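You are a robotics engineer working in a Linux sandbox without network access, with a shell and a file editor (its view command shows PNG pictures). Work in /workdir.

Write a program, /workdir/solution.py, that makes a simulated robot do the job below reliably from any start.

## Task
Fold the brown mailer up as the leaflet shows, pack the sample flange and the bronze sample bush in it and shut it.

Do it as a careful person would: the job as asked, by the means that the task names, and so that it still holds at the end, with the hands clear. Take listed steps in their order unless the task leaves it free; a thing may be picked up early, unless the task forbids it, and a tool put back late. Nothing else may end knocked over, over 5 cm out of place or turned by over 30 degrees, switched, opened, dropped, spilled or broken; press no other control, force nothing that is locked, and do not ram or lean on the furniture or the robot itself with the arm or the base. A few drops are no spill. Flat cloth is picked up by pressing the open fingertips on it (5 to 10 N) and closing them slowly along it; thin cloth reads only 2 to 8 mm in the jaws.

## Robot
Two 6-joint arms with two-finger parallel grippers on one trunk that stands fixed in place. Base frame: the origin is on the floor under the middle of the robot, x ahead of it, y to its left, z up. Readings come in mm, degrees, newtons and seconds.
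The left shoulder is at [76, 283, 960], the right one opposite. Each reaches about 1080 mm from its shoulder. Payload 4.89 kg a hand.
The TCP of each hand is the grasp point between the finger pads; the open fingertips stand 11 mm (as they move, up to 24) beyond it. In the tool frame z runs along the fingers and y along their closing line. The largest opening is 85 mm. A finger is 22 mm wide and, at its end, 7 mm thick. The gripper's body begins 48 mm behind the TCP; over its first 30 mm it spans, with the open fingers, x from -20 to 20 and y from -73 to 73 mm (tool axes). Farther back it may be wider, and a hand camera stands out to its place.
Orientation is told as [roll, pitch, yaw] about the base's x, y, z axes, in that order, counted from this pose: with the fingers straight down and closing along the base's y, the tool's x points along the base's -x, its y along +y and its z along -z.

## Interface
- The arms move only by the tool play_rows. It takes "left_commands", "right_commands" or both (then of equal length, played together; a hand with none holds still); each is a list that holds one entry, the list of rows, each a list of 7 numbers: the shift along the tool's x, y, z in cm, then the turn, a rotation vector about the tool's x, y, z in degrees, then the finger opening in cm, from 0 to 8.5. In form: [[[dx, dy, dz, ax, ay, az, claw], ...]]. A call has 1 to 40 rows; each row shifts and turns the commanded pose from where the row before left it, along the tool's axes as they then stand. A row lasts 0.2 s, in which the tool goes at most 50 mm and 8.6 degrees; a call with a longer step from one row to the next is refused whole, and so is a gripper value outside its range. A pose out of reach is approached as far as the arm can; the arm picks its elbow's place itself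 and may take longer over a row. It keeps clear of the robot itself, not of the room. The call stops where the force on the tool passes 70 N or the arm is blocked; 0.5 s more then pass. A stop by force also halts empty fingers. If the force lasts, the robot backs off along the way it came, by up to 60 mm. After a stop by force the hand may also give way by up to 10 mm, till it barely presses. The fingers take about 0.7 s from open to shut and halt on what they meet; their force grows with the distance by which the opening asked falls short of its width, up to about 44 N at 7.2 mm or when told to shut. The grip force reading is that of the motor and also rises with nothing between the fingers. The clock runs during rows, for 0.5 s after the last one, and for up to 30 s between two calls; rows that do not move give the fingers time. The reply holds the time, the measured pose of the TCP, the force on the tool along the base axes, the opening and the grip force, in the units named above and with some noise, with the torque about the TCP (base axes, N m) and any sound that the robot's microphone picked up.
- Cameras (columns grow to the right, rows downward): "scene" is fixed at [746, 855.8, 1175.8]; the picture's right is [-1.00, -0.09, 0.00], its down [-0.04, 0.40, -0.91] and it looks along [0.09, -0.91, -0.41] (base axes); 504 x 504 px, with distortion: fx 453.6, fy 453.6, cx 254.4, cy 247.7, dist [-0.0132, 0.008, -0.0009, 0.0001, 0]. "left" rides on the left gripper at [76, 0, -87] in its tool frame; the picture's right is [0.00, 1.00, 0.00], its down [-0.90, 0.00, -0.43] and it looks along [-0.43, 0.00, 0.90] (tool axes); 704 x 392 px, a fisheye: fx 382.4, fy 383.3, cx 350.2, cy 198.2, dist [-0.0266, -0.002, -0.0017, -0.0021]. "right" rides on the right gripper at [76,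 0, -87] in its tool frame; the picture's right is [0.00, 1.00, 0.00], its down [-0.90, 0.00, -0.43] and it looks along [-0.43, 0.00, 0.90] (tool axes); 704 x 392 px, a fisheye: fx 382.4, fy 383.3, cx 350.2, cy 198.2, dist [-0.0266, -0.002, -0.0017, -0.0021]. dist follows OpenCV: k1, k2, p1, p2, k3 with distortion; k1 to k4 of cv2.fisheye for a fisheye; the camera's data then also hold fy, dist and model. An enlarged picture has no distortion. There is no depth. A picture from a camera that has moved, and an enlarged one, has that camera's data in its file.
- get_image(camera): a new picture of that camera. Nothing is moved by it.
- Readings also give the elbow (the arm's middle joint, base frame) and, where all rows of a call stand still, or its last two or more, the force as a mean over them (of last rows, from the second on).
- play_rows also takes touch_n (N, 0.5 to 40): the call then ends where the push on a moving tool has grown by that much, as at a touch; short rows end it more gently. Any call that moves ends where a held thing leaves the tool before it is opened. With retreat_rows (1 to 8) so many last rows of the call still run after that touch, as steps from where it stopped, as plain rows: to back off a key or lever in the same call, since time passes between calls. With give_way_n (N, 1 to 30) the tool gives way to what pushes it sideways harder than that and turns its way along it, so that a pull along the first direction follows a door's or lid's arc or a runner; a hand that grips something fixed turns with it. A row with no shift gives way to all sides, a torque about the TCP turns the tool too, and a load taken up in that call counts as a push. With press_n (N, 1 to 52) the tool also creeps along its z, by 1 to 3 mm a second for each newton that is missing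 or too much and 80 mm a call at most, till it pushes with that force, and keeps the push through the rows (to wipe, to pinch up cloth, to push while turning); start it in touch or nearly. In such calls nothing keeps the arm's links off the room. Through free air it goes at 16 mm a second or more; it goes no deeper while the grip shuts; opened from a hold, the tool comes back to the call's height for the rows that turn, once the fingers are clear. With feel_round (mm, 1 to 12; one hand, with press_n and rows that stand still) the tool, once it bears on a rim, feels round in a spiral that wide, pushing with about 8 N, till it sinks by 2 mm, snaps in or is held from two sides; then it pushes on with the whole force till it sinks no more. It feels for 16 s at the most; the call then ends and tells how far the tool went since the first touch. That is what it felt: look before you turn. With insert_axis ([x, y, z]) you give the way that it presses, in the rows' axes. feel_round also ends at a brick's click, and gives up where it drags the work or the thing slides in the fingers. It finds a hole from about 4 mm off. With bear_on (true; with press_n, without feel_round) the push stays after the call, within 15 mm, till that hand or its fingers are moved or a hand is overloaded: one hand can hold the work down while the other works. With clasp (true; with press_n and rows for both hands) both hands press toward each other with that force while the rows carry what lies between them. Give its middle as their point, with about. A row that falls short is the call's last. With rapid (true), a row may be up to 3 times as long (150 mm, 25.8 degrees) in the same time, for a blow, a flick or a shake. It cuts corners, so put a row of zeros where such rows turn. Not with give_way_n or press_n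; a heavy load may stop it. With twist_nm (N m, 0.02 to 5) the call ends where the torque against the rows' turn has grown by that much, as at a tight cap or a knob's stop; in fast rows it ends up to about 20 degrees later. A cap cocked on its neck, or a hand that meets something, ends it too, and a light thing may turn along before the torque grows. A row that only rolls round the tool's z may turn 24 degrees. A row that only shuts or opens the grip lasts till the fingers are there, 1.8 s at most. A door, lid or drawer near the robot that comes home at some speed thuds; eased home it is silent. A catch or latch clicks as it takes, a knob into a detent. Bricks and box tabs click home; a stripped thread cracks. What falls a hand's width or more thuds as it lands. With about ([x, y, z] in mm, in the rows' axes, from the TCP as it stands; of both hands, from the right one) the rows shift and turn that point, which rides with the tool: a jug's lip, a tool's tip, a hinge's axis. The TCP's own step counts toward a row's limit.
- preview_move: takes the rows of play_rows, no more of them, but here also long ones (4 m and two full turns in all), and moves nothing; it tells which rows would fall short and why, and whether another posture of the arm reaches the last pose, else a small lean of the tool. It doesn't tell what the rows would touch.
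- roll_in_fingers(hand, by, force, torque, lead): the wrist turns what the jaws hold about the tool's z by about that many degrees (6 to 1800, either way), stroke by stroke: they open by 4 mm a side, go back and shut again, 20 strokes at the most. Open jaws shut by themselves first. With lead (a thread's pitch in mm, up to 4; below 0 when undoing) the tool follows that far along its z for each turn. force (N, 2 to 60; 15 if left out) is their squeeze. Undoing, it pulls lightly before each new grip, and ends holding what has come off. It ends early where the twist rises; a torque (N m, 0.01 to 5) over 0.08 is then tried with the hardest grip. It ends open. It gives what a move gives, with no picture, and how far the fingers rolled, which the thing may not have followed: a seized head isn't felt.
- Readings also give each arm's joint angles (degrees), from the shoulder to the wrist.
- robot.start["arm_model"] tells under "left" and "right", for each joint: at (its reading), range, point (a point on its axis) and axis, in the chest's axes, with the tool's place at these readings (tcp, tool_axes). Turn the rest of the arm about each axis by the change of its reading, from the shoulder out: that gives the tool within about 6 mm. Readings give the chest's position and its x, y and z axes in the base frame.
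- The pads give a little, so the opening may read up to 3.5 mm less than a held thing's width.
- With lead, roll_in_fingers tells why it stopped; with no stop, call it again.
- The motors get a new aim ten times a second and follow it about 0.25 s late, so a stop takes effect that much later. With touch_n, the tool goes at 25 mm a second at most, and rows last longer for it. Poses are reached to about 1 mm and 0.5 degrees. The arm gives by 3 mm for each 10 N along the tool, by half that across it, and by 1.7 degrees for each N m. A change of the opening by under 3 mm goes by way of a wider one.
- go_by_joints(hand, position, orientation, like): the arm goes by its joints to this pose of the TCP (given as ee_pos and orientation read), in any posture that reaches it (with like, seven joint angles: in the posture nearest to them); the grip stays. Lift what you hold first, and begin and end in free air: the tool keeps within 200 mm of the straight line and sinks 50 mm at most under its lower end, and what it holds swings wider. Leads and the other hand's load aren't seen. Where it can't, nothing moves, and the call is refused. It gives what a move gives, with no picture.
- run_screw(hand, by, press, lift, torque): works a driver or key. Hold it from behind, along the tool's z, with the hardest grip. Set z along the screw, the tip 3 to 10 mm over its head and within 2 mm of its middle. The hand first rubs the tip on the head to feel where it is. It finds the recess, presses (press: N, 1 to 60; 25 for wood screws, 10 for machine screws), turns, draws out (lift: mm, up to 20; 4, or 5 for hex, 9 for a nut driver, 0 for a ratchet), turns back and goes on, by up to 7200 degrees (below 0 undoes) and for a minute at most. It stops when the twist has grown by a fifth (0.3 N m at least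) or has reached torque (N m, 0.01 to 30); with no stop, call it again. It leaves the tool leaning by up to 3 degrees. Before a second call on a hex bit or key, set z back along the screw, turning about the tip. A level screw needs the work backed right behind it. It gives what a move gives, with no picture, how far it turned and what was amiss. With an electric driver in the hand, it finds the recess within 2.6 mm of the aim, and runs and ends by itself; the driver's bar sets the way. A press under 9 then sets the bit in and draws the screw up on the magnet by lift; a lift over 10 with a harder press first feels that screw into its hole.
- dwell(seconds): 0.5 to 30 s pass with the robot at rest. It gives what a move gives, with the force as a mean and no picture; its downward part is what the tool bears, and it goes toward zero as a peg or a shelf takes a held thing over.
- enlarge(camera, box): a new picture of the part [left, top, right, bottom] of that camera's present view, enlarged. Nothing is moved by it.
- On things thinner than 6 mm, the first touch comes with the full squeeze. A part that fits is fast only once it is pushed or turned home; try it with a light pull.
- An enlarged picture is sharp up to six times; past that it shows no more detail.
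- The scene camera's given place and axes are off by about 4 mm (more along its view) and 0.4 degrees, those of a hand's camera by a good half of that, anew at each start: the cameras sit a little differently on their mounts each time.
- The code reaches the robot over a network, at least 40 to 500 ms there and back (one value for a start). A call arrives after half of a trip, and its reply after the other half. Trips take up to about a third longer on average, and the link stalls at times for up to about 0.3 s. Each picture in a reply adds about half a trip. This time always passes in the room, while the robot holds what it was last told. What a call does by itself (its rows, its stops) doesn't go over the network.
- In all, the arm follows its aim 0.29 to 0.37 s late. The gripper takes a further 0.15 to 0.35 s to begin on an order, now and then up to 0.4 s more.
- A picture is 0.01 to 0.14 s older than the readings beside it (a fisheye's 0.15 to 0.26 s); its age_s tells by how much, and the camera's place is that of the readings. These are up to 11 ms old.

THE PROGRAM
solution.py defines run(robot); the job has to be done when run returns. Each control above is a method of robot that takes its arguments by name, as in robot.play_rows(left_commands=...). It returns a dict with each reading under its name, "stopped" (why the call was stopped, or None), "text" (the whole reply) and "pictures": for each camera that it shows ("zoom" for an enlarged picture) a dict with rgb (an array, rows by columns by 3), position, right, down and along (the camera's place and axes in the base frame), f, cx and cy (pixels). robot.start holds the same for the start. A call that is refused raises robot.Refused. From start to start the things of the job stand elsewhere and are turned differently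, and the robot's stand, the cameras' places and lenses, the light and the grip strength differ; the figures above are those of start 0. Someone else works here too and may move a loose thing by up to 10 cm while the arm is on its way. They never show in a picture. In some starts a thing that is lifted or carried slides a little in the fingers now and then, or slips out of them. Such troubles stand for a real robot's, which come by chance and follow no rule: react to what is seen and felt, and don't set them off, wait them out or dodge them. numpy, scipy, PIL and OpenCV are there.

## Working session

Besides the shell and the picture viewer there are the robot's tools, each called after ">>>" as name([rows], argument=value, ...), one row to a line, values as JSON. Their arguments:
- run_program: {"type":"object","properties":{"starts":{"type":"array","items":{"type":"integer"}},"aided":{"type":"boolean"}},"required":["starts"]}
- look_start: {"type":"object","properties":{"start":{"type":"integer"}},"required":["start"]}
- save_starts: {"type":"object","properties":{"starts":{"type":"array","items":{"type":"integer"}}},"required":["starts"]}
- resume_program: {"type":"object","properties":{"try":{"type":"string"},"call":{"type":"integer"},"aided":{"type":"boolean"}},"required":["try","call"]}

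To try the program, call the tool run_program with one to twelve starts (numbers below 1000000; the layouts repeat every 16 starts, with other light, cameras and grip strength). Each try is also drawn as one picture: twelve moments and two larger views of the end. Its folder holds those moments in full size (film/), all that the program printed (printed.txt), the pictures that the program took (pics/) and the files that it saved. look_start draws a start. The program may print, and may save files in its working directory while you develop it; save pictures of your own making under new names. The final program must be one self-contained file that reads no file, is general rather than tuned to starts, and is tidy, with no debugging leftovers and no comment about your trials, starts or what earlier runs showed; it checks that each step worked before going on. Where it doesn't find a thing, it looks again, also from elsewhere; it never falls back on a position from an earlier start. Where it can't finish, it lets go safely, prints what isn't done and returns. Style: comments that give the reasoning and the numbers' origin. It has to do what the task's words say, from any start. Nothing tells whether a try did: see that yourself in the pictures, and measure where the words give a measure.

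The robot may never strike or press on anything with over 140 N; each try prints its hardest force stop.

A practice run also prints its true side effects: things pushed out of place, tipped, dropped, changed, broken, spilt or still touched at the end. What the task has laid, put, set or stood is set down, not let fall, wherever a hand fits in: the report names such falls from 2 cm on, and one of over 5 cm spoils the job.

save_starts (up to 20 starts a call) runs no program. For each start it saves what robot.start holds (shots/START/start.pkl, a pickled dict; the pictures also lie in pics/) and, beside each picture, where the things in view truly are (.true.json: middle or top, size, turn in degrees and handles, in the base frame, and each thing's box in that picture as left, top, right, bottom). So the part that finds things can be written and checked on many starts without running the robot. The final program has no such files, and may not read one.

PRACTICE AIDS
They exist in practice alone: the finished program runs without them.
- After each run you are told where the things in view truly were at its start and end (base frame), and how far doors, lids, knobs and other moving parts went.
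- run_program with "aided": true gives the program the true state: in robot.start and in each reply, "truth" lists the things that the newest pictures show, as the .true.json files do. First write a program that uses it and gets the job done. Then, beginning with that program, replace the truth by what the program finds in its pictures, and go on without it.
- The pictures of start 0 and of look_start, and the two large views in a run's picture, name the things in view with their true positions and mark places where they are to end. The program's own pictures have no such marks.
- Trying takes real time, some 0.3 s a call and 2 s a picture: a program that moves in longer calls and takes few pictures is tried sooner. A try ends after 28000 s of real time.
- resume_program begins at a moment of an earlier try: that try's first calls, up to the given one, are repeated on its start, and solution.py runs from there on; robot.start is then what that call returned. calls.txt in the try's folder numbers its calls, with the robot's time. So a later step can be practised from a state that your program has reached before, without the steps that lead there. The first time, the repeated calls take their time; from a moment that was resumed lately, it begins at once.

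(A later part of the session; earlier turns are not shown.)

```bash
cd /workdir && sed -n 1,420p src/d_job.py
```

```text
# ---------------------------------------------------------------- the job

BENCH_HEIGHT = 740.0  # nominal, good enough for finding things; a fingertip then measures it
LOOSE = {"x": 8, "y": 8, "turn": 4}  # how far the mailer may creep during one step
STANDING = {"back": 8, "lid": 2}  # how well the lean of the raised back wall and lid is known

# How far behind the bench's edge the base's middle lies for each stage.
WALLS_DEPTH = 48  # the front wall overhangs, and the base can still be pinned down
SIDES_DEPTH = 20  # 26 of each side flap overhang too, room for a finger
LID_DEPTH = 85  # the box stands wholly on the bench


@dataclass
class Part:
    """A round sample, as measured on pictures of it."""

    name: str
    metal: str
    radius: float
    solid: float  # the least share of its disc that shows as metal
    waist: float  # height of its widest ring
    width: float  # in the jaws
    grip_height: float  # of the fingertips when they take it
    xy: np.ndarray = None


def swing(radius, angle, stand_off=SKIN):
    """(outward, up) from a crease to a point that stands off the back of its folded flap."""
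    return vec(radius * cos(angle) + stand_off * sin(angle), radius * sin(angle) - stand_off * cos(angle))


def between(start, end, share):
    return {**start, "x": start["x"] + share * (end["x"] - start["x"]),
            "y": start["y"] + share * (end["y"] - start["y"]),
            "turn": start["turn"] + share * wrap(end["turn"] - start["turn"])}


def near(state, goal):
    """Only the overhang matters much; 2 degrees change it by 8 at a flap's end."""
    return (abs(state["x"] - goal["x"]) < 4.5 and abs(state["y"] - goal["y"]) < 20
            and abs(wrap(state["turn"] - goal["turn"])) < 2)


class Job:
    def __init__(self, robot):
        self.robot, self.arms = robot, Arms(robot)
        self.state = dict.fromkeys([*PANELS, *MOUNT["left"], *MOUNT["right"], "x", "y", "turn"], 0.0)
        self.state["z"] = BENCH_HEIGHT
        self.edge_x = self.edge_turn = self.plan = self.carrier = None
        # The flange is taken by its hub, just above its plate.
        self.parts = [Part("flange", "steel", radius=27, solid=0.95, waist=4, width=27, grip_height=10.5),
                      Part("bush", "bronze", radius=19, solid=0.55, waist=8.5, width=38, grip_height=6)]

    # ---- places and poses

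    def on_bench(self, depth, along):
        """The point that lies so far behind the bench's edge and so far to the left."""
        return vec(self.edge_x, 0, self.state["z"]) + rot(UP, self.edge_turn) @ vec(depth, along, 0)

    def patch(self, depth, half_width):
        """The outline of a patch of bench that begins at its edge."""
        corners = [(0, -half_width), (depth, -half_width), (depth, half_width), (0, half_width), (0, -half_width)]
        return np.array([self.on_bench(*point)
                         for a, b in zip(corners, corners[1:]) for point in np.linspace(a, b, 25)])

    def depth(self, point):
        """How far behind the bench's edge points lie."""
        return (point[..., :2] - (self.edge_x, 0)) @ vec(cos(self.edge_turn), sin(self.edge_turn))

    def placed(self, depth, along=0):
        """The mailer's state if it lay there, square to the edge."""
        x, y, _ = self.on_bench(depth, along)
        return {**self.state, "x": x, "y": y, "turn": self.edge_turn}

    def at(self, point, state=None):
        """From mailer coordinates to the base frame."""
        state = state or self.state
        return vec(state["x"], state["y"], state["z"]) + rot(UP, state["turn"]) @ vec(*point)

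    def local(self, xy):
        """From the base frame to (u, v)."""
        return (xy - (self.state["x"], self.state["y"])) @ rot(UP, self.state["turn"])[:2, :2]

    def pose(self, hand, point, axes, opening=0, corner=(0, 0, 0)):
        """The pose that brings a corner of the fingertips (tool axes) to a point of the mailer."""
        mirror = np.diag([1, SIGN[hand], 1])
        centre = vec(*point) - axes @ (vec(*corner) + UP * tip_length(opening))
        return self.at(mirror @ centre), rot(UP, self.state["turn"]) @ mirror @ axes @ mirror, opening

    def go(self, hand, *waypoints, **options):
        return self.arms.move({hand: [self.pose(hand, *waypoint) for waypoint in waypoints]}, **options)

    def stand_by(self, hand):
        self.go(hand, ((-20, 240, 190), lean(15, 8)))

    def tip_height(self, hand):
        return self.arms.tip(hand)[2] - self.state["z"]

    # ---- looking

    def view(self, hand):
        return View(hand, self.robot.get_image(camera=hand)["pictures"][hand])

    def view_from(self, hand, *viewpoint):
        self.go(hand, viewpoint, rest=2)  # a picture is up to 0.26 s older than its camera's place
        return self.view(hand)

    def overviews(self):
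        """Pairs of pictures from 37 cm above the bench, each pair from other places."""
        for reach, side, ahead in ((640, 200, 10), (700, 380, 20), (600, 330, 0), (740, 160, 25)):
            self.arms.move({hand: [(vec(reach, SIGN[hand] * side, self.state["z"] + 370), lean(0, ahead), 0)]
                            for hand in HANDS}, speed=200, rest=2)
            yield [self.view(hand) for hand in HANDS]

    def survey(self):
        """Find the bench's edge, the blank and the parts, adding viewpoints until all are seen."""
        views = []
        for pair in self.overviews():
            views += pair
            self.plan = Plan(views, self.state, self.state["z"])
            edge = self.plan.front_edge()
            if edge is None:
                continue
            self.edge_x, self.edge_turn = edge
            rough = self.plan.find_blank(self.state, self.depth(self.plan.xy) > 0)
            self.state, agreeing = fit(views, rough, LOOSE)
            if agreeing > 150 and all([self.spot(part, views) for part in self.parts]):
                return
        raise Trouble("the bench, the flat mailer and the two parts were not all found")

    def spot(self, part, views):
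        """Note where the part lies, if one of the pictures shows it."""
        plans = [Plan([view], self.state, self.state["z"] + part.waist) for view in views]
        score, xy = max((plan.find_disc(part.metal, part.radius, self.depth(plan.xy) > 0) for plan in plans),
                        key=lambda found: found[0])
        if score < 0.68 * part.solid:  # the leaflet's white margins score up to 0.5 as steel
            return False
        part.xy = xy
        return True

    def search(self, part):
        if not any(self.spot(part, pair) for pair in self.overviews()):
            raise Trouble(f"the {part.name} is nowhere to be seen")

    def calibrate(self):
        """Feel the bench's height, then measure how the hand cameras sit on their mounts:
        the flat blank is the target, seen with each hand turned both ways."""
        self.stand_by("right")
        self.go("left", ((30, 60, 20), lean()), rest=1)
        if not self.go("left", ((30, 60, -6), lean()), speed=8, touch_n=2):
            raise Trouble("the bench was not felt under the mailer")
        self.state["z"] += self.tip_height("left") - 2 * SKIN
        views = []
        for hand in HANDS:
            views += [self.view_from(hand, *viewpoint) for viewpoint in (
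                ((60, 50, 300), lean(yaw=45)), ((60, 90, 300), lean(yaw=-50)), ((0, 140, 190), lean(15, 5)))]
            self.stand_by(hand)
        mounts = {key: sigma for hand in HANDS for key, sigma in zip(MOUNT[hand], (2.5,) * 3 + (0.25,) * 3)}
        self.state, agreeing = fit(views, self.state, {**LOOSE, **mounts})
        edge = Plan(views, self.state, self.state["z"]).front_edge()
        if agreeing < 400 or edge is None:
            raise Trouble("the flat mailer was lost from sight")
        self.edge_x, self.edge_turn = edge

    def likeliest(self, view, states):
        backed = fill(view.light.shape, [view.project(self.patch(420, 500), self.state)]) > 0
        return max(states, key=lambda state: view.overlap(state, backed))

    def peek(self, hand):
        """Look at the half folded mailer from this hand's side and bring its state up to date."""
        for viewpoint in (((0, 140, 190), lean(15, 5)), ((10, 190, 300), lean(12, 5))):
            view = self.view_from(hand, *viewpoint)
            state, agreeing = fit([view], self.state, {**LOOSE, **STANDING})
            if agreeing < 40 or view.belies(state):  # it has been moved: search 10 cm round
                last, shifts = self.state, range(-100, 101, 20)
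                state = self.likeliest(view, (
                    {**last, "x": last["x"] + dx, "y": last["y"] + dy, "turn": last["turn"] + turn}
                    for dx in shifts for dy in shifts for turn in range(-30, 31, 10)))
                state, agreeing = fit([view], state, {**LOOSE, **STANDING})
            if agreeing >= 40 and not view.belies(state):
                self.state = state
                return view
        raise Trouble("the mailer does not look as it should at this stage")

    def measure(self, view, name, low, high):
        """The fold of a panel's crease by its cut edges, or 0 if they aren't seen in that range."""
        angle, contrast = view.crease_angle(self.state, name, np.arange(low, high))
        if contrast < 0.012:  # plain card gives up to 0.01, a cut edge several times as much
            return 0
        self.state[name] = angle
        return angle

    # ---- the parts

    def over(self, part, xy, height, ahead, opening):
        """The pose that holds the part with its foot this high above the bench."""
        axes = lean(0, ahead, yaw=self.edge_turn)
        tips = vec(*xy[:2], self.state["z"] + height + part.grip_height + PAD * sin(ahead))
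        return tips - axes[:, 2] * tip_length(part.width), axes, opening

    def holds(self, hand):
        return self.arms.opening(hand) > 12  # the parts are 17 high, however they lie

    def make_room(self, part):
        """Slide the box away from a part that lies too near: the open hand spans 73 and the wing 135."""
        v = self.local(part.xy)[1]
        if self.state["left side"] == 0 or abs(v) > 208:
            return
        for hand in HANDS:
            self.stand_by(hand)
        hand = "right" if v > 0 else "left"
        x, y, _ = self.at((0, v + SIGN[hand] * 230, 0))
        self.peek(hand)
        self.grip_side(hand)
        self.slide_box(hand, {**self.state, "x": x, "y": y})
        self.leave_box(hand)

    def pick(self, part):
        """Take hold of the part, wherever it lies by now. Returns the hand and its lean."""
        for _ in range(8):
            self.make_room(part)
            hand = "left" if part.xy[1] > self.state["y"] else "right"
            # A vertical hand reaches 926 from the arm's base axis; the wrist is 266 behind the tips.
            short = np.linalg.norm(part.xy - (60, 420 * SIGN[hand])) - 880
            ahead = np.degrees(np.arcsin(np.clip(short / 266, sin(8), sin(35))))
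            self.arms.move({hand: [self.over(part, part.xy, 90, ahead, 85)]}, rest=2)
            expected = part.xy
            if not self.spot(part, [self.view(hand)]):
                self.search(part)
                continue
            if np.linalg.norm(part.xy - expected) > 15:
                continue
            descent = [self.over(part, part.xy, height, ahead, 68) for height in (70, 22)]
            self.arms.move({hand: descent}, speed=100, rest=1)
            # Slowly for the last stretch: the part may have been moved under a fingertip.
            if not self.arms.move({hand: [self.over(part, part.xy, 0, ahead, 68)]}, speed=25, touch_n=5):
                self.arms.fingers(hand, 0)
                if self.holds(hand):
                    part.width, self.carrier = self.arms.opening(hand), hand
                    return hand, ahead
                self.arms.fingers(hand, 68)
            self.arms.shift([hand], UP * 90)
        raise Trouble(f"the {part.name} could not be gripped")

    def move_part(self, part, route):
        """Carry the part along route(hand), a list of (place, height), and set it down at its
        end. Returns the hand. If the part slips out on the way, part.xy tells where, roughly."""
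        hand, ahead = self.pick(part)
        *stations, (place, floor) = route(hand)
        for xy, height in (*stations, (place, floor + 10)):
            path = {hand: [self.over(part, xy, height, ahead, 0)]}
            while self.holds(hand) and self.arms.move(path, speed=100, laden=True):
                self.arms.fingers(hand, 0)  # a loss was reported: the jaws tell whether it is one
        if self.holds(hand):  # by touch, as it may have slid in the fingers
            self.arms.move({hand: [self.over(part, place, floor - 5, ahead, 0)]}, speed=12, laden=True, touch_n=3)
        part.xy = self.arms.tip(hand)[:2]
        self.carrier = None
        if self.holds(hand):
            self.arms.fingers(hand, part.width + 6)
        self.arms.shift([hand], UP * (110 - self.tip_height(hand)))
        return hand

    def clear_work_area(self, strokes):
        """Set aside a part that the blank would sweep or the hands would meet. True if none is in the way."""
        swept = [line for start, end in strokes
                 for k in np.linspace(0, 1, 12) for line in outlines(between(start, end, k))]
        # The flaps reach 225 to each side, and the hand that goes under the lid works 290 deep.
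        clearance = self.plan.distance_to(self.plan.cover([*swept, self.patch(330, 250)]))
        for part in self.parts:
            distance = np.linalg.norm(self.plan.xy - part.xy, axis=2)
            if clearance.flat[distance.argmin()] > part.radius + 20:
                continue
            room = self.plan.distance_to((self.plan.bench < 0.5) & (distance > part.radius + 25))
            good = (clearance > part.radius + 45) & (room > 65) & (np.abs(self.depth(self.plan.xy) - 160) < 60)
            if not good.any():
                raise Trouble(f"there is no room to set the {part.name} aside")
            place = self.plan.xy[good][distance[good].argmin()]
            self.move_part(part, lambda hand: [(part.xy, 12), (place, 12), (place, 0)])
            return False
        return True

    def pack(self, part, side):
        """Bring the part low to the box's side, lift it just over the wall and set it down inside."""

        def route(hand):
            # So far aside, the fingers clear both the side wall and the other part by about 3.
            place = self.at((-2, side * (46 - part.width / 2), 0))
            far, close = (self.at((-5, SIGN[hand] * v, 0)) for v in (215, 150))
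            return [(part.xy, 12), (far, 12), (close, 76), (place, 76), (place, 2 * SKIN)]

        for _ in range(5):
            hand = self.move_part(part, route)
            if abs(self.local(part.xy)[1]) < 150:
                seen = self.spot(part, [self.view_from(hand, (-10, 20, 120), lean(), 85)])
                self.go(hand, ((-15, 190, 130), lean(0, 8)))
                self.peek(hand)
                self.stand_by(hand)
                if not seen:
                    self.search(part)
                if (np.abs(self.local(part.xy)) < (HALF_U, HALF_V)).all():
                    return
        raise Trouble(f"the {part.name} is not in the box")

    def pack_parts(self):
        """Side by side, the first one in the half that it comes to first."""
        side = np.sign(self.local(self.parts[0].xy)[1])
        for part in self.parts:
            self.pack(part, side)
            side = -np.sign(self.local(part.xy)[1])

    # ---- bringing the blank to the edge

    def plan_strokes(self):
        """(start, end) of drags that each turn the blank by 45 degrees at most, so the hands stay apart."""
        askew = wrap(self.state["turn"] - self.edge_turn)
        count = int(abs(askew) / 45) + 1
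        # While it is being turned it stays 110 behind the edge, where it cannot tip off.
        stations = [{**self.placed(110), "turn": self.edge_turn + askew * k / count} for k in range(count - 1, 0, -1)]
        stations = [self.state, *stations, self.placed(WALLS_DEPTH)]
        return list(zip(stations, stations[1:]))

    def drag(self, goal, behind, aside):
        """Slide the blank under two fingertips, which end so far behind and beside its middle."""

        def poses(hand, shares, height):
            contact = rot(UP, self.edge_turn - goal["turn"]) @ vec(behind, SIGN[hand] * aside, height)
            axes = lean(15 * SIGN[hand], 8, yaw=self.edge_turn)
            return [(self.at(contact, between(self.state, goal, k)) - axes[:, 2] * tip_length(0), axes, 0)
                    for k in shares]

        self.arms.move({hand: poses(hand, [0], 70) + poses(hand, [0], 9) for hand in HANDS})
        # Still rows build up the push; the card then follows about 85 % of the fingers' way.
        shares = [0] * 7 + list(np.linspace(0, 1 / 0.85, 9))
        self.arms.move({hand: poses(hand, shares, 9) for hand in HANDS}, speed=45, rest=1, press_n=7)
        self.arms.shift(HANDS, UP * 70)

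    def bring_to_edge(self):
        for _ in range(16):
            self.survey()
            strokes = self.plan_strokes()
            if not self.clear_work_area(strokes):
                continue
            goal = strokes[0][1]
            if len(strokes) > 1:
                self.drag(goal, 0, 88)  # however it is turned, there is card within 100 of its middle
            elif near(self.state, goal):
                return
            else:
                self.drag(goal, 20, 135)
        raise Trouble("the flat mailer could not be brought to the bench's edge")

    def pin(self, depth, u, ahead):
        """Have the mailer at this depth, with the open right hand on its base and right flap."""
        for _ in range(5):
            self.peek("left")
            if not near(self.state, self.placed(depth)):
                self.drag(self.placed(depth), 12, 185)  # on the flaps, clear of the raised wings
                continue
            self.go("right", *[(point, lean(0, ahead), 85) for point in
                               ((-5, 170, 95), (-5, 105, 90), (0, 105, 30), (u, 105, 7))])
            self.arms.press_down("right", 32, bear_on=True)
            self.peek("left")
            if abs(self.depth(self.at((0, 0, 0))) - depth) < 8:
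                return
            self.unpin()
        raise Trouble("the mailer could not be pinned down at the bench's edge")

    def unpin(self):
        self.arms.shift(["right"], UP * 40)
        self.go("right", ((-10, 105, 90), lean(0, 10), 85), ((-15, 190, 110), lean(15, 8)))

    # ---- front and back wall
    # A crease springs back to about 0.6 * (its fold - 12 degrees), and takes a few seconds
    # to set. So each flap is folded to some 150 degrees and held there, to end upright.

    def raise_back_wall(self):
        """The lid lies flat on the bench, so see-saw it up: push the overhanging front down,
        slip the other hand's lower finger under the tuck, pin the base, and swing it all over."""

        def under_lid(angle):
            # The finger's width and thickness decide which of its corners bears.
            u, z = swing(188, angle, SKIN + PAD * sin(angle) + 12 * max(0, cos(angle)) + 6 * max(0, -cos(angle)))
            return (HALF_U + u, 56, SKIN + z), *spatula

        def behind_wall(angle, radius, out, ahead, v=40):
            u, z = swing(radius, angle)
            return (HALF_U + u, v, SKIN + z), lean(out, ahead), 85, (PAD, 48.5, 0)

        presser, spatula = (lean(0, 62), 85, (PAD, 0, 0)), (lean(62), 85, (0, 42.5, 0))
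        self.arms.move({"left": [self.pose("left", point, *presser) for point in ((-92, 30, 50), (-92, 30, 10))],
                        "right": [self.pose("right", point, *spatula) for point in ((236, 150, 70), (236, 105, 30))]})
        self.go("left", ((-90, 30, -13), *presser), speed=25)
        self.go("right", ((236, 100, 16), *spatula), ((236, 56, 16), *spatula), speed=80)
        pin = 18 - self.depth(self.at((0, 0, 0)))  # any nearer to the edge, and the base tips
        self.go("left", *[(point, *presser) for point in ((-90, 30, 15), (pin, 30, 14), (pin, 30, 5))], speed=50)
        self.arms.press_down("left", 30, bear_on=True)
        self.go("right", *map(under_lid, np.linspace(10, 130, 16)))
        # Past 135 the ears meet the side flaps and the lid's crease would yield: push the wall itself.
        self.go("right", behind_wall(130, 150, 50, -10, 50), behind_wall(130, 100, 40, -15),
                behind_wall(130, 48, 30, -15), speed=100)
        self.go("right", *[behind_wall(angle, 48, 30, -15) for angle in (139, 148, 157, 165)], speed=25, rest=25)
        resisted = np.linalg.norm(self.arms.force("right")) > 4  # the crease alone takes 3 N here
        self.go("right", behind_wall(130, 48, 35, -15), behind_wall(105, 48, 50, -20), behind_wall(85, 48, 60, -20),
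                behind_wall(65, 55, 60, -20, 60), behind_wall(60, 70, 60, -20, 170), speed=100)
        self.go("right", ((0, 220, 130), lean(20, 6), 85))
        self.arms.shift(["left"], UP * 50)
        self.go("left", ((-60, 120, 120), lean(10, 30)))
        return resisted

    def raise_front_wall(self):
        """Lift the overhanging wall from below with the shut fingers and push it over."""

        def under_wall(angle, gap=0):
            # At first the wall's edge rides on the fingers' side, later their tips bear on its face.
            radius, up_the_pad = (WALL, 15) if angle < 35 else (46.5, 0)
            u, z = swing(radius, angle, SKIN + gap)
            return (-HALF_U - u, 30, SKIN + z), lean(0, np.clip(177 - angle, 35, 55)), 0, (-PAD, 0, -up_the_pad)

        self.go("left", ((-140, 30, 30), lean(0, 55)), ((-135, 30, -20), lean(0, 55)), under_wall(0, 5))
        self.go("left", *map(under_wall, np.linspace(0, 162, 24)), speed=50, rest=25)
```

```bash
cd /workdir && sed -n 420,746p src/d_job.py
```

```text
        self.go("left", *map(under_wall, np.linspace(0, 162, 24)), speed=50, rest=25)
        self.go("left", *map(under_wall, np.linspace(162, 75, 8)), ((-100, 60, 70), lean(0, 50)))

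    def raise_walls(self):
        for _ in range(3):
            self.bring_to_edge()
            self.calibrate()
            if self.raise_back_wall():
                break
        else:
            raise Trouble("the back wall did not come up")
        # Meeting the side flaps leaves the ears bent back a little.
        self.state.update({"back": 86, "left back ear": -12, "right back ear": -12})
        self.pin(WALLS_DEPTH, 19, 8)  # between the lid and where the front wall will come down
        for _ in range(3):
            self.raise_front_wall()
            self.state.update({"front": 86, "left front ear": -12, "right front ear": -12})
            if self.measure(self.peek("left"), "front", 40, 110) >= 82:
                self.unpin()
                return
        raise Trouble("the front wall does not stay up")

    # ---- ears and sides

    def fold_ear(self, hand, wall):
        """Sweep the ear round its crease with the shut fingers, low down so that its wall yields little."""
        end = 1 if wall == "back" else -1

        def behind_ear(angle):
            v, u = swing(32, angle) if angle > 0 else (32, 50 * sin(angle) - SKIN)
            axes = lean(50, yaw=-max(angle, 0) / 12.5 if wall == "back" else 0)
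            # The bearing corner changes sides as the ear passes the fingers' own direction.
            return (end * (52 - u), EAR_V + v, 20), axes, 0, (end * PAD * np.clip((90 - angle) / 15, -1, 1), -6, 0)

        def free(u, v, z):
            return (end * u, v, z), lean(50)

        self.go(hand, free(30, 175, 110), free(105, 165, 45), free(108, 150, 22), behind_ear(-60))
        self.go(hand, *map(behind_ear, np.linspace(-60, 165, 20)), speed=60, rest=20)
        self.go(hand, *map(behind_ear, np.linspace(153, 94, 6)), free(15, 115, 22), free(15, 150, 50), speed=100)
        self.state[f"{hand} {wall} ear"] = 92

    def straighten(self, hand, wall):
        """Push a wall upright: leaning out by over 6 degrees, it lifts its ear into the side's way."""
        end = 1 if wall == "back" else -1
        axes = lean(50, yaw=-12 if wall == "back" else 0)  # turned so that the hand stays behind the wing
        self.go(hand, ((end * 15, 165, 55), lean(50)), ((end * 105, 160, 50), axes), ((end * 105, 75, 50), axes))
        self.go(hand, ((end * 51, 75, 50), axes, 0, (end * PAD, 0, 0)), speed=60, rest=3)
        self.go(hand, ((end * 85, 75, 50), axes), ((end * 85, 175, 60), axes), ((0, 180, 100), lean(40)))
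        self.state[wall] = 86

    def fold_ears(self, hand):
        unfolded = leaning = ("front", "back")
        for _ in range(3):
            for wall in ("front", "back"):
                if wall in unfolded:
                    self.fold_ear(hand, wall)
                if wall in unfolded or wall in leaning:
                    self.straighten(hand, wall)
            view = self.peek(hand)
            self.measure(view, "front", 60, 105)
            unfolded = [wall for wall in ("front", "back") if self.measure(view, f"{hand} {wall} ear", -30, 125) < 75]
            leaning = [wall for wall in ("front", "back") if self.state[wall] < 82]
            if not unfolded and not leaning:
                return
        raise Trouble(f"the {hand} ears do not stay in place")

    def curl_side(self, hand):
        """Lift the flap by its overhanging corner and curl it over the ears.

        A push folds whichever crease it has the longest lever on. So the flap comes up straight,
        and only when the outer wall rests on the ears do the next two creases yield in turn."""

        def outside(side, ridge, radius, gap):
            """(v, z) near the inner wall's outer face, with the first two creases folded so far."""
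            return vec(HALF_V, SKIN) + swing(SIDE, side, 0) + swing(RIDGE + radius, side + ridge, SKIN + gap)

        overhang = -18 - self.depth(self.at((0, SIGN[hand] * 215, 0)))  # the finger clears the edge by 7
        lower = 45, (0, 22.5, 0)
        self.go(hand, *[((overhang, v, z), lean(45, 10), *lower)
                        for v, z in ((240, 50), (232, 5), (222, -12), (203, -26))])
        path = [((np.interp(side, (20, 70), (overhang, -15)), *outside(side, ridge, radius, gap)),
                 lean(out, np.interp(side, (20, 70), (10, 4))), *lower)
                for side, ridge, radius, gap, out in (
                    (5, 0, 41, 16, 45), (15, 0, 40, 11, 45), (30, 0, 37, 6, 45), (45, 0, 33, 0, 45),
                    (60, 0, 28, 0, 40), (75, 0, 26, 0, 30), (92, 0, 26, 0, 20),
                    (93, 20, 26, 0, 15), (93, 40, 26, 0, 15), (93, 60, 26, 0, 15), (92, 80, 26, 0, 15))]
        self.go(hand, *path[:7], speed=70)
        self.go(hand, *path[7:], speed=40)
        # Let it spring half back, and take it up again with the inner finger, which is to end inside the box.
        self.go(hand, ((-15, 80, 110), lean(15, 4), *lower), ((-15, 150, 140), lean(20, 4), *lower))
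        inner = 36, (0, -21, 0)
        self.go(hand, ((-8, 195, 135), lean(35, 4), *inner), ((-8, 185, 75), lean(35, 4), *inner))
        self.go(hand, *[((-8, *outside(side, ridge, 28, gap)), lean(out, 4), *inner) for side, ridge, gap, out in (
            (50, 45, 5, 25), (60, 50, 4, 20), (72, 55, 3, 12),
            (85, 60, 2, 5), (91, 70, 1, 0), (91, 88, 0, 0))], speed=50)

    def lock_side(self, hand):
        """Come down astride the wall, squeeze the inner wall onto the ears and push its tab into the slot."""
        upright, clicks = lean(0, 4), self.arms.clicks
        for _ in range(3):
            self.go(hand, ((-8, 78, 55), upright, 36), ((-8, 78, 24), upright, 36), speed=40)
            # The outer pad's top stays by the outer wall while the inner finger closes in. The tab
            # would wedge on the floor, so the hand rocks outward meanwhile, lifting the inner wall by 3.
            for gap, out in ((36, -8), (28, -8), (23, -6), (18, -4), (14, -2)):
                self.go(hand, ((-11, 95, 61.5), lean(out, 4), gap, (0, gap / 2, -37.5)), rest=1)
            self.go(hand, ((-8, 90, 24), upright, 8), ((-8, 90, 24), upright, 0), rest=5)
            if not self.grips_wall(hand):
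                self.go(hand, ((-8, 78, 24), upright, 36), rest=3)
                continue
            # The tab is over its slot only while squeezed. At half the grip the outer
            # finger slides, and the inner one takes its wall down: that needs 30 N.
            self.arms.fingers(hand, 7)
            self.arms.press_down(hand, 36, rest=12)
            self.arms.fingers(hand, 40)
            self.go(hand, ((-8, 90, 90), upright, 40), ((-5, 89, 90), upright, 0), rest=3)
            self.go(hand, ((-5, 89, 70), upright, 0))
            self.arms.press_down(hand, 25, rest=15)
            # Right home, the wall's top is 64 high under this push; with the tab on the floor, 66.5.
            locked = self.tip_height(hand) < 65.3 and (self.arms.clicks > clicks or self.tip_height(hand) > 62)
            self.arms.shift([hand], UP * 25)
            if locked:
                for name in ("side", "ridge", "inner", "front ear", "back ear"):
                    self.state[f"{hand} {name}"] = 90
                return
            self.go(hand, ((-8, 80, 80), upright, 40), rest=3)
        raise Trouble(f"the {hand} side's tab did not go into its slot")

    def grips_wall(self, hand):
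        return 7 < self.arms.opening(hand) < 14  # a side is three layers and two gaps: 9.5

    def grip_side(self, hand, u=-8, ahead=4, z=35):
        for _ in range(2):
            self.go(hand, ((u - 45 * sin(ahead), 90, z + 45), lean(0, ahead), 30), rest=1)
            self.go(hand, ((u, 90, z), lean(0, ahead), 30), speed=80)
            self.arms.fingers(hand, 4)
            if self.grips_wall(hand):
                return
            self.release_side(hand)
            self.peek(hand)
        raise Trouble(f"the {hand} side wall could not be gripped")

    def release_side(self, hand):
        self.arms.fingers(hand, 30)
        self.arms.shift([hand], -60 * self.arms.aim[hand][1][:, 2])

    def leave_box(self, hand):
        self.release_side(hand)
        self.peek(hand)
        self.stand_by(hand)

    def slide_box(self, hand, goal):
        """Slide the box by its gripped side wall."""
        position, axes = self.arms.pose(hand)
        turn = rot(UP, goal["turn"] - self.state["turn"])
        target = self.at((0, 0, 0), goal) + turn @ (position - self.at((0, 0, 0)))
        path = [(position + UP, axes, 4), (target + UP, turn @ axes, 4), (target, turn @ axes, 4)]
        self.arms.move({hand: path}, speed=60)
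        self.state = goal

    def build_sides(self):
        self.pin(SIDES_DEPTH, 7, 12)
        for hand in HANDS:
            self.fold_ears(hand)
            self.curl_side(hand)
            self.lock_side(hand)
            if hand == "left":  # the finished wall is the handle from here on
                self.grip_side("left")
                self.unpin()
                self.slide_box("left", self.placed(SIDES_DEPTH))
                self.peek("right")
        self.stand_by("right")
        self.slide_box("left", self.placed(LID_DEPTH, 20))
        self.leave_box("left")

    # ---- the lid

    def fold_wing(self, hand):
        """Sweep the wing round like an ear. Resting just past square, it enters the box by itself."""

        def behind_wing(angle):
            crease = np.interp(angle, (-50, 0, 60, 120), (60, 50, 50, 66))  # the lid yields forward, then back
            v, u = swing(38, angle)
            return ((crease - u, WING_V + (v if angle > 0 else 38), 116), lean(58, yaw=max(angle, 0) / 15), 0,
                    (PAD * np.clip((90 - angle) / 15, -1, 1), -6, 0))

        for fold in (163, 168, 173):
            self.go(hand, ((0, 175, 130), lean(58)), ((100, 165, 116), lean(58)), behind_wing(-50))
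            self.go(hand, *map(behind_wing, np.linspace(-50, fold, 20)), speed=60, rest=20)
            self.go(hand, *map(behind_wing, np.linspace(152, 86, 7)), ((15, 130, 116), lean(58)),
                    ((0, 170, 130), lean(40)), speed=100)
            self.state[f"{hand} wing"] = 93
            if self.measure(self.peek(hand), f"{hand} wing", 60, 125) >= 86:
                return
        raise Trouble(f"the {hand} wing does not stay folded")

    def fold_tuck(self, hand):
        """Take the tuck loosely between the fingers, just above its crease, and tip it forward.

        It is not overfolded: its spring against the front wall is what keeps the lid shut."""

        def across(u, z, ahead, opening):
            return (u, 0, z), lean(0, ahead, -90), opening

        crease = RIM + LID
        aside = (-30, 150, 240), lean(0, 10, -30), 55  # higher than the straight tuck's 218
        # Up to 82 degrees: any flatter, and the wrist's housing comes near the bench.
        arc = [across(np.interp(angle, (8, 25), (54, 48)) - 12 * sin(angle), crease + 12 * cos(angle), angle, 5)
               for angle in np.linspace(8, 82, 14)]
        for _ in range(2):
            self.go(hand, aside, across(48, 238, 8, 55), across(52, crease + 14, 8, 55))
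            self.go(hand, across(52, crease + 12, 8, 5), rest=4)
            self.go(hand, *arc, rest=5)
            self.go(hand, across(38, 170, 68, 42), across(30, 178, 55, 48), across(-10, 212, 50, 48),
                    across(-10, 240, 20, 55), aside)
            self.state["tuck"] = 39
            if self.measure(self.peek(hand), "tuck", -10, 75) >= 20:
                return
        raise Trouble("the tuck does not stay folded")

    def lower_lid(self, hand):
        """Bring the lid down with the fingers astride the tuck's crease.

        The tuck's tip passes inside the front wall only if it is folded by over 107 degrees
        (the triangle of lid, tuck and the box's depth), so it is held at 126 till it is in."""

        def astride(lid, tuck, opening=42):
            """The front finger on the tuck, 32 from the crease; opened to 42, the rear one is on the lid."""
            rise, droop = 90 - lid, lid + tuck - 90
            crease = vec(HALF_U + 2 - LID * cos(rise), -10, RIM + LID * sin(rise))  # the box gives by 2
            point = crease + 32 * vec(-cos(droop), 0, -sin(droop)) + SKIN * vec(-sin(droop), 0, cos(droop))
            below_lid = (crease - point) @ vec(sin(rise), 0, cos(rise)) + SKIN
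            ahead = max(3, np.degrees(np.arcsin(below_lid / 42)) - rise)
            return point, lean(0, ahead, -90), opening, (0, opening / 2, 0)

        def on_lid(z, ahead, opening):
            return (4, -10, z), lean(0, ahead, -90), opening, (0, -opening / 2, 0)

        # Wide open at first, so that the rear finger comes down behind the crease and not on it.
        lid, tuck = self.state["lid"], self.state["tuck"]
        stages = ((8, 56, 62), (16, 70, 62), (28, 85, 62), (35, 95, 42))
        (u, v, z), *grasp = astride(lid, tuck - 20, 62)
        self.go(hand, ((-30, 150, 240), lean(0, 10, -30), 62), ((u, v, 235), *grasp), ((u, v, z), *grasp), rest=2)
        self.go(hand, astride(lid, tuck, 62), *[astride(np.clip(lid, least, 45), max(tuck, fold), opening)
                                                for least, fold, opening in stages], speed=45, rest=4)
        self.go(hand, astride(42, 110), astride(45, 121), astride(50, 126), speed=30)
        self.go(hand, astride(56, 126), astride(62, 126), astride(67, 122), speed=30)
        # The tip is 13 deep now. The front finger makes way, and the rear one goes on pushing.
        self.go(hand, on_lid(82, 8, 52), on_lid(76, 0, 66), on_lid(62, -5, 72), speed=20, rest=10)
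        self.arms.shift([hand], UP * 80, speed=60)

    def press_home(self, hand):
        """Push the front wall upright again after the tuck has slid down it, then the lid's edge down."""
        tipped, upright = lean(0, 15, -90), lean(0, 0, -90)
        self.go(hand, ((-85, -30, 110), tipped), ((-80, -30, 50), tipped), rest=2)
        self.go(hand, ((-57, -30, 50), tipped), speed=25, rest=10)
        self.go(hand, ((-75, -30, 50), tipped), ((-70, -10, 95), tipped), ((-38, 0, 95), upright))
        self.go(hand, ((-38, 0, RIM - 1), upright), speed=25, rest=25)
        self.arms.shift([hand], UP * 30, speed=40)

    def lid_is_down(self, hand):
        """Look from the side. With its tuck outside, the lid springs half open."""
        self.arms.shift([hand], UP * (230 - self.tip_height(hand)))  # over the lid, however it stands
        self.go(hand, ((-10, 170, 225), lean(20)))
        view = self.view_from(hand, (-20, 150, 150), lean(45))
        shut = {**self.state, "back": 90, "lid": 90, "tuck": 90}
        self.state, agreeing = fit([view], shut, {**LOOSE, "front": 3})
        if agreeing < 40 or view.belies(self.state):
            raise Trouble("the box is not where it stood")
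        # A lid that is open by over 9 degrees hides these points above the far wall.
        sky = np.array([[self.at((u, -WING_V * SIGN[hand], RIM + 14)) for u in range(-40, -20)]])
        if sample(view.card, view.project(sky, self.state)).mean() < 0.5:
            return True
        self.state = self.likeliest(view, [{**self.state, "lid": lid, "tuck": tuck}
                                           for lid in range(0, 81, 2) for tuck in range(-40, 111, 10)])
        return False

    def shut(self):
        self.peek("right")
        self.grip_side("right")
        self.fold_wing("left")
        self.grip_side("left", -22, 20, 42)  # in front of the folded wing
        self.release_side("right")
        self.fold_wing("right")
        # A finger behind the back wall sets it upright and keeps the box from being pushed away.
        backstop = lean(60, yaw=-10), 0, (PAD, 0, 0)
        self.go("right", ((20, 190, 130), lean(45)), ((110, 190, 70), *backstop), ((85, 25, 50), *backstop))
        self.go("right", ((53, 25, 50), *backstop), speed=60)
        self.release_side("left")
        self.peek("left")
        self.fold_tuck("left")
        for _ in range(4):
            self.lower_lid("left")
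            if self.lid_is_down("left"):
                self.press_home("left")
                if self.lid_is_down("left"):
                    self.go("right", ((100, 40, 50), lean(60)), ((100, 190, 80), lean(60)))
                    return
        raise Trouble("the lid does not stay shut")

    def let_go(self):
        """Set down what is carried, open what grips, and lift both hands clear."""
        if self.carrier:
            self.arms.shift([self.carrier], -UP * self.tip_height(self.carrier), speed=20, touch_n=3)
        # The hand that steadies the mailer goes last, or a springy flap would take it along.
        for hand in sorted(HANDS, key=lambda name: self.grips_wall(name) or self.arms.force(name)[2] > 15):
            if self.arms.opening(hand) > 2:
                self.arms.fingers(hand, min(85, self.arms.opening(hand) + (8 if hand == self.carrier else 40)))
            self.arms.shift([hand], -70 * self.arms.aim[hand][1][:, 2], speed=60)
            self.arms.shift([hand], UP * max(0, 200 - self.tip_height(hand)), speed=100)


def run(robot):
    job = Job(robot)
    steps = [("raising the front and back wall", job.raise_walls), ("locking the sides", job.build_sides),
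             ("packing the parts", job.pack_parts), ("shutting the lid", job.shut)]
    try:
        while steps:
            steps[0][1]()
            steps.pop(0)
        print("The mailer is folded, packed and shut.")
    except (Trouble, robot.Refused) as trouble:
        print(f"Stopped: {trouble}. Not done: {', '.join(name for name, _ in steps)}.")
    try:
        job.let_go()
    except (Trouble, robot.Refused) as trouble:
        print(f"The hands could not be lifted clear: {trouble}.")
```

```bash
cd /workdir && cat src/devtail.py; cat B; cat S; ls runs/034_start5 runs/034_start5/film; cat runs/034_start5/printed.txt | tail
```

```text
# ======== DEV ========
import pickle, traceback, inspect, builtins
SH={'front wall':'front','back wall':'back','lid':'lid','tuck flap':'tuck'}
for h in HANDS: SH.update({f'{h} front ear':f'{h} front ear',f'{h} back ear':f'{h} back ear',f'{h} outer wall':f'{h} side',f'{h} wall top':f'{h} ridge',f'{h} inner wall':f'{h} inner',f'{h} lid wing':f'{h} wing'})
AB=lambda n: {'front':'F','back':'B','lid':'lid','tuck':'tk'}.get(n) or ''.join(w[0] for w in n.split())
def log(*a):
    with open('log.txt','a') as f: builtins.print(*a,file=f)
fm=lambda a,d=0: ','.join(f'{x:.{d}f}' for x in a).replace('-0,','0,')
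class Spy:
    def __init__(s,r): s.r=r; s.n=0; s.T={}; s.was={}; s.now={}; s.note(r.start); s.job=None; s.recs=[]; s.states={}; s.claw={}
    def note(s,rep):
        s.now={}
        for t in rep.get('truth') or []:
            n=t['name']
            if n=='brown mailer': s.now.update(x=t['centre'][0],y=t['centre'][1],turn=wrap(t['yaw']+90),tilt=t['tilt'])
            elif n[13:] in SH: s.now[SH[n[13:]]]=t['now']
            elif 'sample' in n: s.now[n.split()[-1]]=tuple(t['centre'])+(t['tilt'],)
        s.T.update(s.now)
    def changes(s):
        o=[]
        for k,v in s.now.items():
            if isinstance(v,tuple):
                if k not in s.was or max(abs(np.subtract(v,s.was[k])))>2: o.append(f'{k}={fm(v)}'); s.was[k]=v
            elif abs(v-s.was.get(k,0))>=1.9: o.append(f"{k if k in ('x','y','turn','tilt') else AB(k)}={v:.0f}"); s.was[k]=v
        return ' '.join(o)
    def __getattr__(s,name):
        f=getattr(s.r,name)
        if name not in ('play_rows','get_image','dwell','enlarge'): return f
        def call(**kw):
            if s.job: s.states[s.n]=(dict(s.job.state),s.job.edge_x,s.job.edge_turn,[p.xy for p in s.job.parts],{h:s.claw.get(h) for h in HANDS}); pickle.dump(s.states,open('states.pkl','wb'))
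            for h in HANDS:
                if h+'_commands' in kw: s.claw[h]=kw[h+'_commands'][0][-1][6]*10
            rep=f(**kw); s.n+=1; s.note(rep)
            fr=[x for x in inspect.stack(0)[1:] if x.function not in ('move','go','shift','view','fingers','press_down','<listcomp>','peek','overviews','view_from','<genexpr>')][0]
            tag=f'{s.n} {fr.function}:{fr.lineno}'
            if name=='get_image':
                s.recs.append(dict(n=s.n,tag=fr.function,hand=kw['camera'],truth=dict(s.T),state=dict(s.job.state),edge=(s.job.edge_x,s.job.edge_turn)))
                pickle.dump(s.recs,open('recs.pkl','wb'))
                c=s.changes()
                if c: log(tag,'pic',c)
            elif name!='enlarge':
                extra=[l[:150] for l in rep['text'].split('\n') if not l.startswith(('t:','left_','right_','chest','truth','stopped','hardest','stops so')) and 'joints allow' not in l]
                o=[]
                for h in HANDS:
                    if h+'_commands' in kw:
                        e=vec(*rep[h+'_ee_pos'])-s.job.arms.aim[h][0]; F=vec(*rep[h+'_contact_force']); op=rep[h+'_opening']
                        t=(f' e{fm(e)}' if max(abs(e))>3.5 else '')+(f' F{fm(F,1)}' if np.linalg.norm(F)>1.5 else '')+(f' o{op:.1f}' if abs(op-s.job.arms.aim[h][2])>2 else '')
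                        if t: o.append(h[0].upper()+t)
                c=s.changes()
                if o or c or extra or rep['stopped']: log(tag,f"t{rep['t']:.0f}",*o,c,(rep['stopped'] or '')[11:62],*extra)
            return rep
        return call
_fit=fit
def fit(views,state,spread):
    st,n=_fit(views,state,spread); T=SPY.T
    log(f'  {SPY.n} fit n={n}',fm([st['x'],st['y'],st['turn']],1),*(f'{AB(k)}={st[k]:.0f}' for k in spread if k in PANELS),
        *(['ERR',fm([wrap(st[k]-T[k]) for k in spread if k in T],1)] if 'x' in T else []))
    if MOUNT['left'][0] in spread: log('  mount',*(fm([st[k] for k in MOUNT[h]],1) for h in HANDS))
    if TRUST and 'x' in T: st.update({k:T[k] for k in spread if k in T and abs(wrap(T[k]-st[k]))>(2 if k in LOOSE else 4)})
    return st,n
_ca=View.crease_angle
def ca(self,state,name,angles):
    a,c=_ca(self,state,name,angles); log(f'  meas {AB(name)}={a:.0f} c{c:.3f}',SPY.T.get(name,'')); return a,c
View.crease_angle=ca
_fd=Plan.find_disc
def fd(self,metal,r,ob):
    s,xy=_fd(self,metal,r,ob); t=SPY.T.get('flange' if metal=='steel' else 'bush')
    if not any(x.function=='survey' for x in inspect.stack(0)): log(f'  disc {metal} {s:.2f} {fm(xy)}',fm(xy-t[:2],1) if t else '')
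    return s,xy
Plan.find_disc=fd
_th=Job.tip_height
def th(self,h):
    z=_th(self,h)
    if inspect.stack(0)[1].function in ('lock_side','calibrate'): log(f'  tip {z:.1f}')
    return z
Job.tip_height=th
_init=Job.__init__
def _i(self,robot): robot.job=self; _init(self,robot)
Job.__init__=_i
_run=run
TRUST=False
def run(robot):
    global SPY
    SPY=Spy(robot)
    try: dev(SPY)
    except Exception: log(traceback.format_exc())
def dev(robot): _run(robot)
def restore(robot,run,n):
    j=Job(robot); robot.n=n
    j.state,j.edge_x,j.edge_turn,xy,claw=pickle.load(open(f'/workdir/runs/{run}/states.pkl','rb'))[n]
    for p,q in zip(j.parts,xy): p.xy=q
    for h in HANDS:
        if claw[h] is not None: j.arms.aim[h]=(*j.arms.aim[h][:2],claw[h]); robot.claw[h]=claw[h]
    return j
def show(*k): log('   true',*(f'{x}={SPY.T.get(x)}' for x in k))
def snap(j,pad=150,at=(0,0,60)):
    if 'cam_' not in SPY.__dict__: SPY.cam_=SPY.get_image(camera='scene')['pictures']['scene']
    c=SPY.cam_; d=j.at(at)-c['position']; z=d@c['along']
    x=c['cx']+c['f']*(d@c['right'])/z; y=c['cy']+c['f']*(d@c['down'])/z; r=pad*c['f']/z
    SPY.enlarge(camera='scene',box=[int(max(0,x-r)),int(max(0,y-r)),int(min(504,x+r)),int(min(504,y+r))])
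#!/bin/bash
# ./B final | ./B [extra.py]
cd /workdir
if [ "$1" = final ]; then cat src/[a-d]_*.py > solution.py; else cat src/[a-d]_*.py src/devtail.py $1 > solution.py; fi
python3 -c "import ast;ast.parse(open('solution.py').read())" && wc -l solution.py
#!/usr/bin/env python3
# ./S runprefix : compact summary per start
import sys,glob,re
for d in sorted(glob.glob(f'/workdir/runs/{sys.argv[1]}*'),key=lambda d:int(d.split('start')[1])):
    L=open(d+'/log.txt').read().split('\n'); P=open(d+'/printed.txt').read().strip().split('\n')
    print('==',d.split('/')[-1],P[-1][:90] if P else '', 'TRACEBACK' if any('Traceback' in l for l in L) else '')
    errs=[[abs(float(x)) for x in l.split('ERR ')[1].split(',')] for l in L if 'ERR ' in l]
    ns=[int(re.search(r'n=(\d+)',l).group(1)) for l in L if ' fit n=' in l]
    ms=[re.search(r'meas (\S+)=(\S+) c(\S+) ?(\S*)',l).groups() for l in L if ' meas ' in l]
    F=[(sum(float(x)**2 for x in m.split(','))**.5,l.split()[1].split(':')[0]) for l in L for m in re.findall(r' F(-?[\d.]+,-?[\d.]+,-?[\d.]+)',l)]
    big={}
    for f,t in F: big[t]=max(big.get(t,0),f)
    usual=dict(drag=12,raise_back_wall=40,pin=40,lock_side=45,raise_front_wall=25,calibrate=12,straighten=15,press_home=14)
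    print('  fits',len(ns),'min n',min(ns,default=0),'maxerr',[max(e[i] for e in errs) for i in range(3)] if errs else '','minc',min((m[2] for m in ms),default=''),'big',{t:round(f) for t,f in big.items() if f>usual.get(t,8)})
    print('  ',' '.join(f'{m[0]}{m[1]}'+(f'({m[3]})' if m[3] and abs(float(m[3])-float(m[1]))>3.5 else '') for m in ms),'| tip',*[l.split()[1] for l in L if l.startswith('  tip')],'clicks',sum('click' in l for l in L),'thud',sum('thud' in l for l in L),'| discs',*[l.split()[2][1:] for l in L if l.startswith('  disc')])
    print('  ',' / '.join(' '.join(re.findall(r'\b(?:tk|lid)=\S+',l)) for l in L if 'lower_lid' in l))
runs/034_start5:
calls.txt
film
film.png
log.txt
pics
printed.txt
recs.pkl
solution.py
states.pkl

runs/034_start5/film:
00_0s.png
01_13s.png
02_20s.png
03_33s.png
04_45s.png
05_56s.png
06_70s.png
07_75s.png
08_95s.png
09_110s.png
10_117s.png
11_123s.png
Stopped: a move was cut short (stopped in row 17 (left hand): the force on the tool passed its limit at 70 N (the readings are from after the stop); the commanded pose is now the measured one). Not done: raising the front and back wall, locking the sides, packing the parts, shutting the lid.
```

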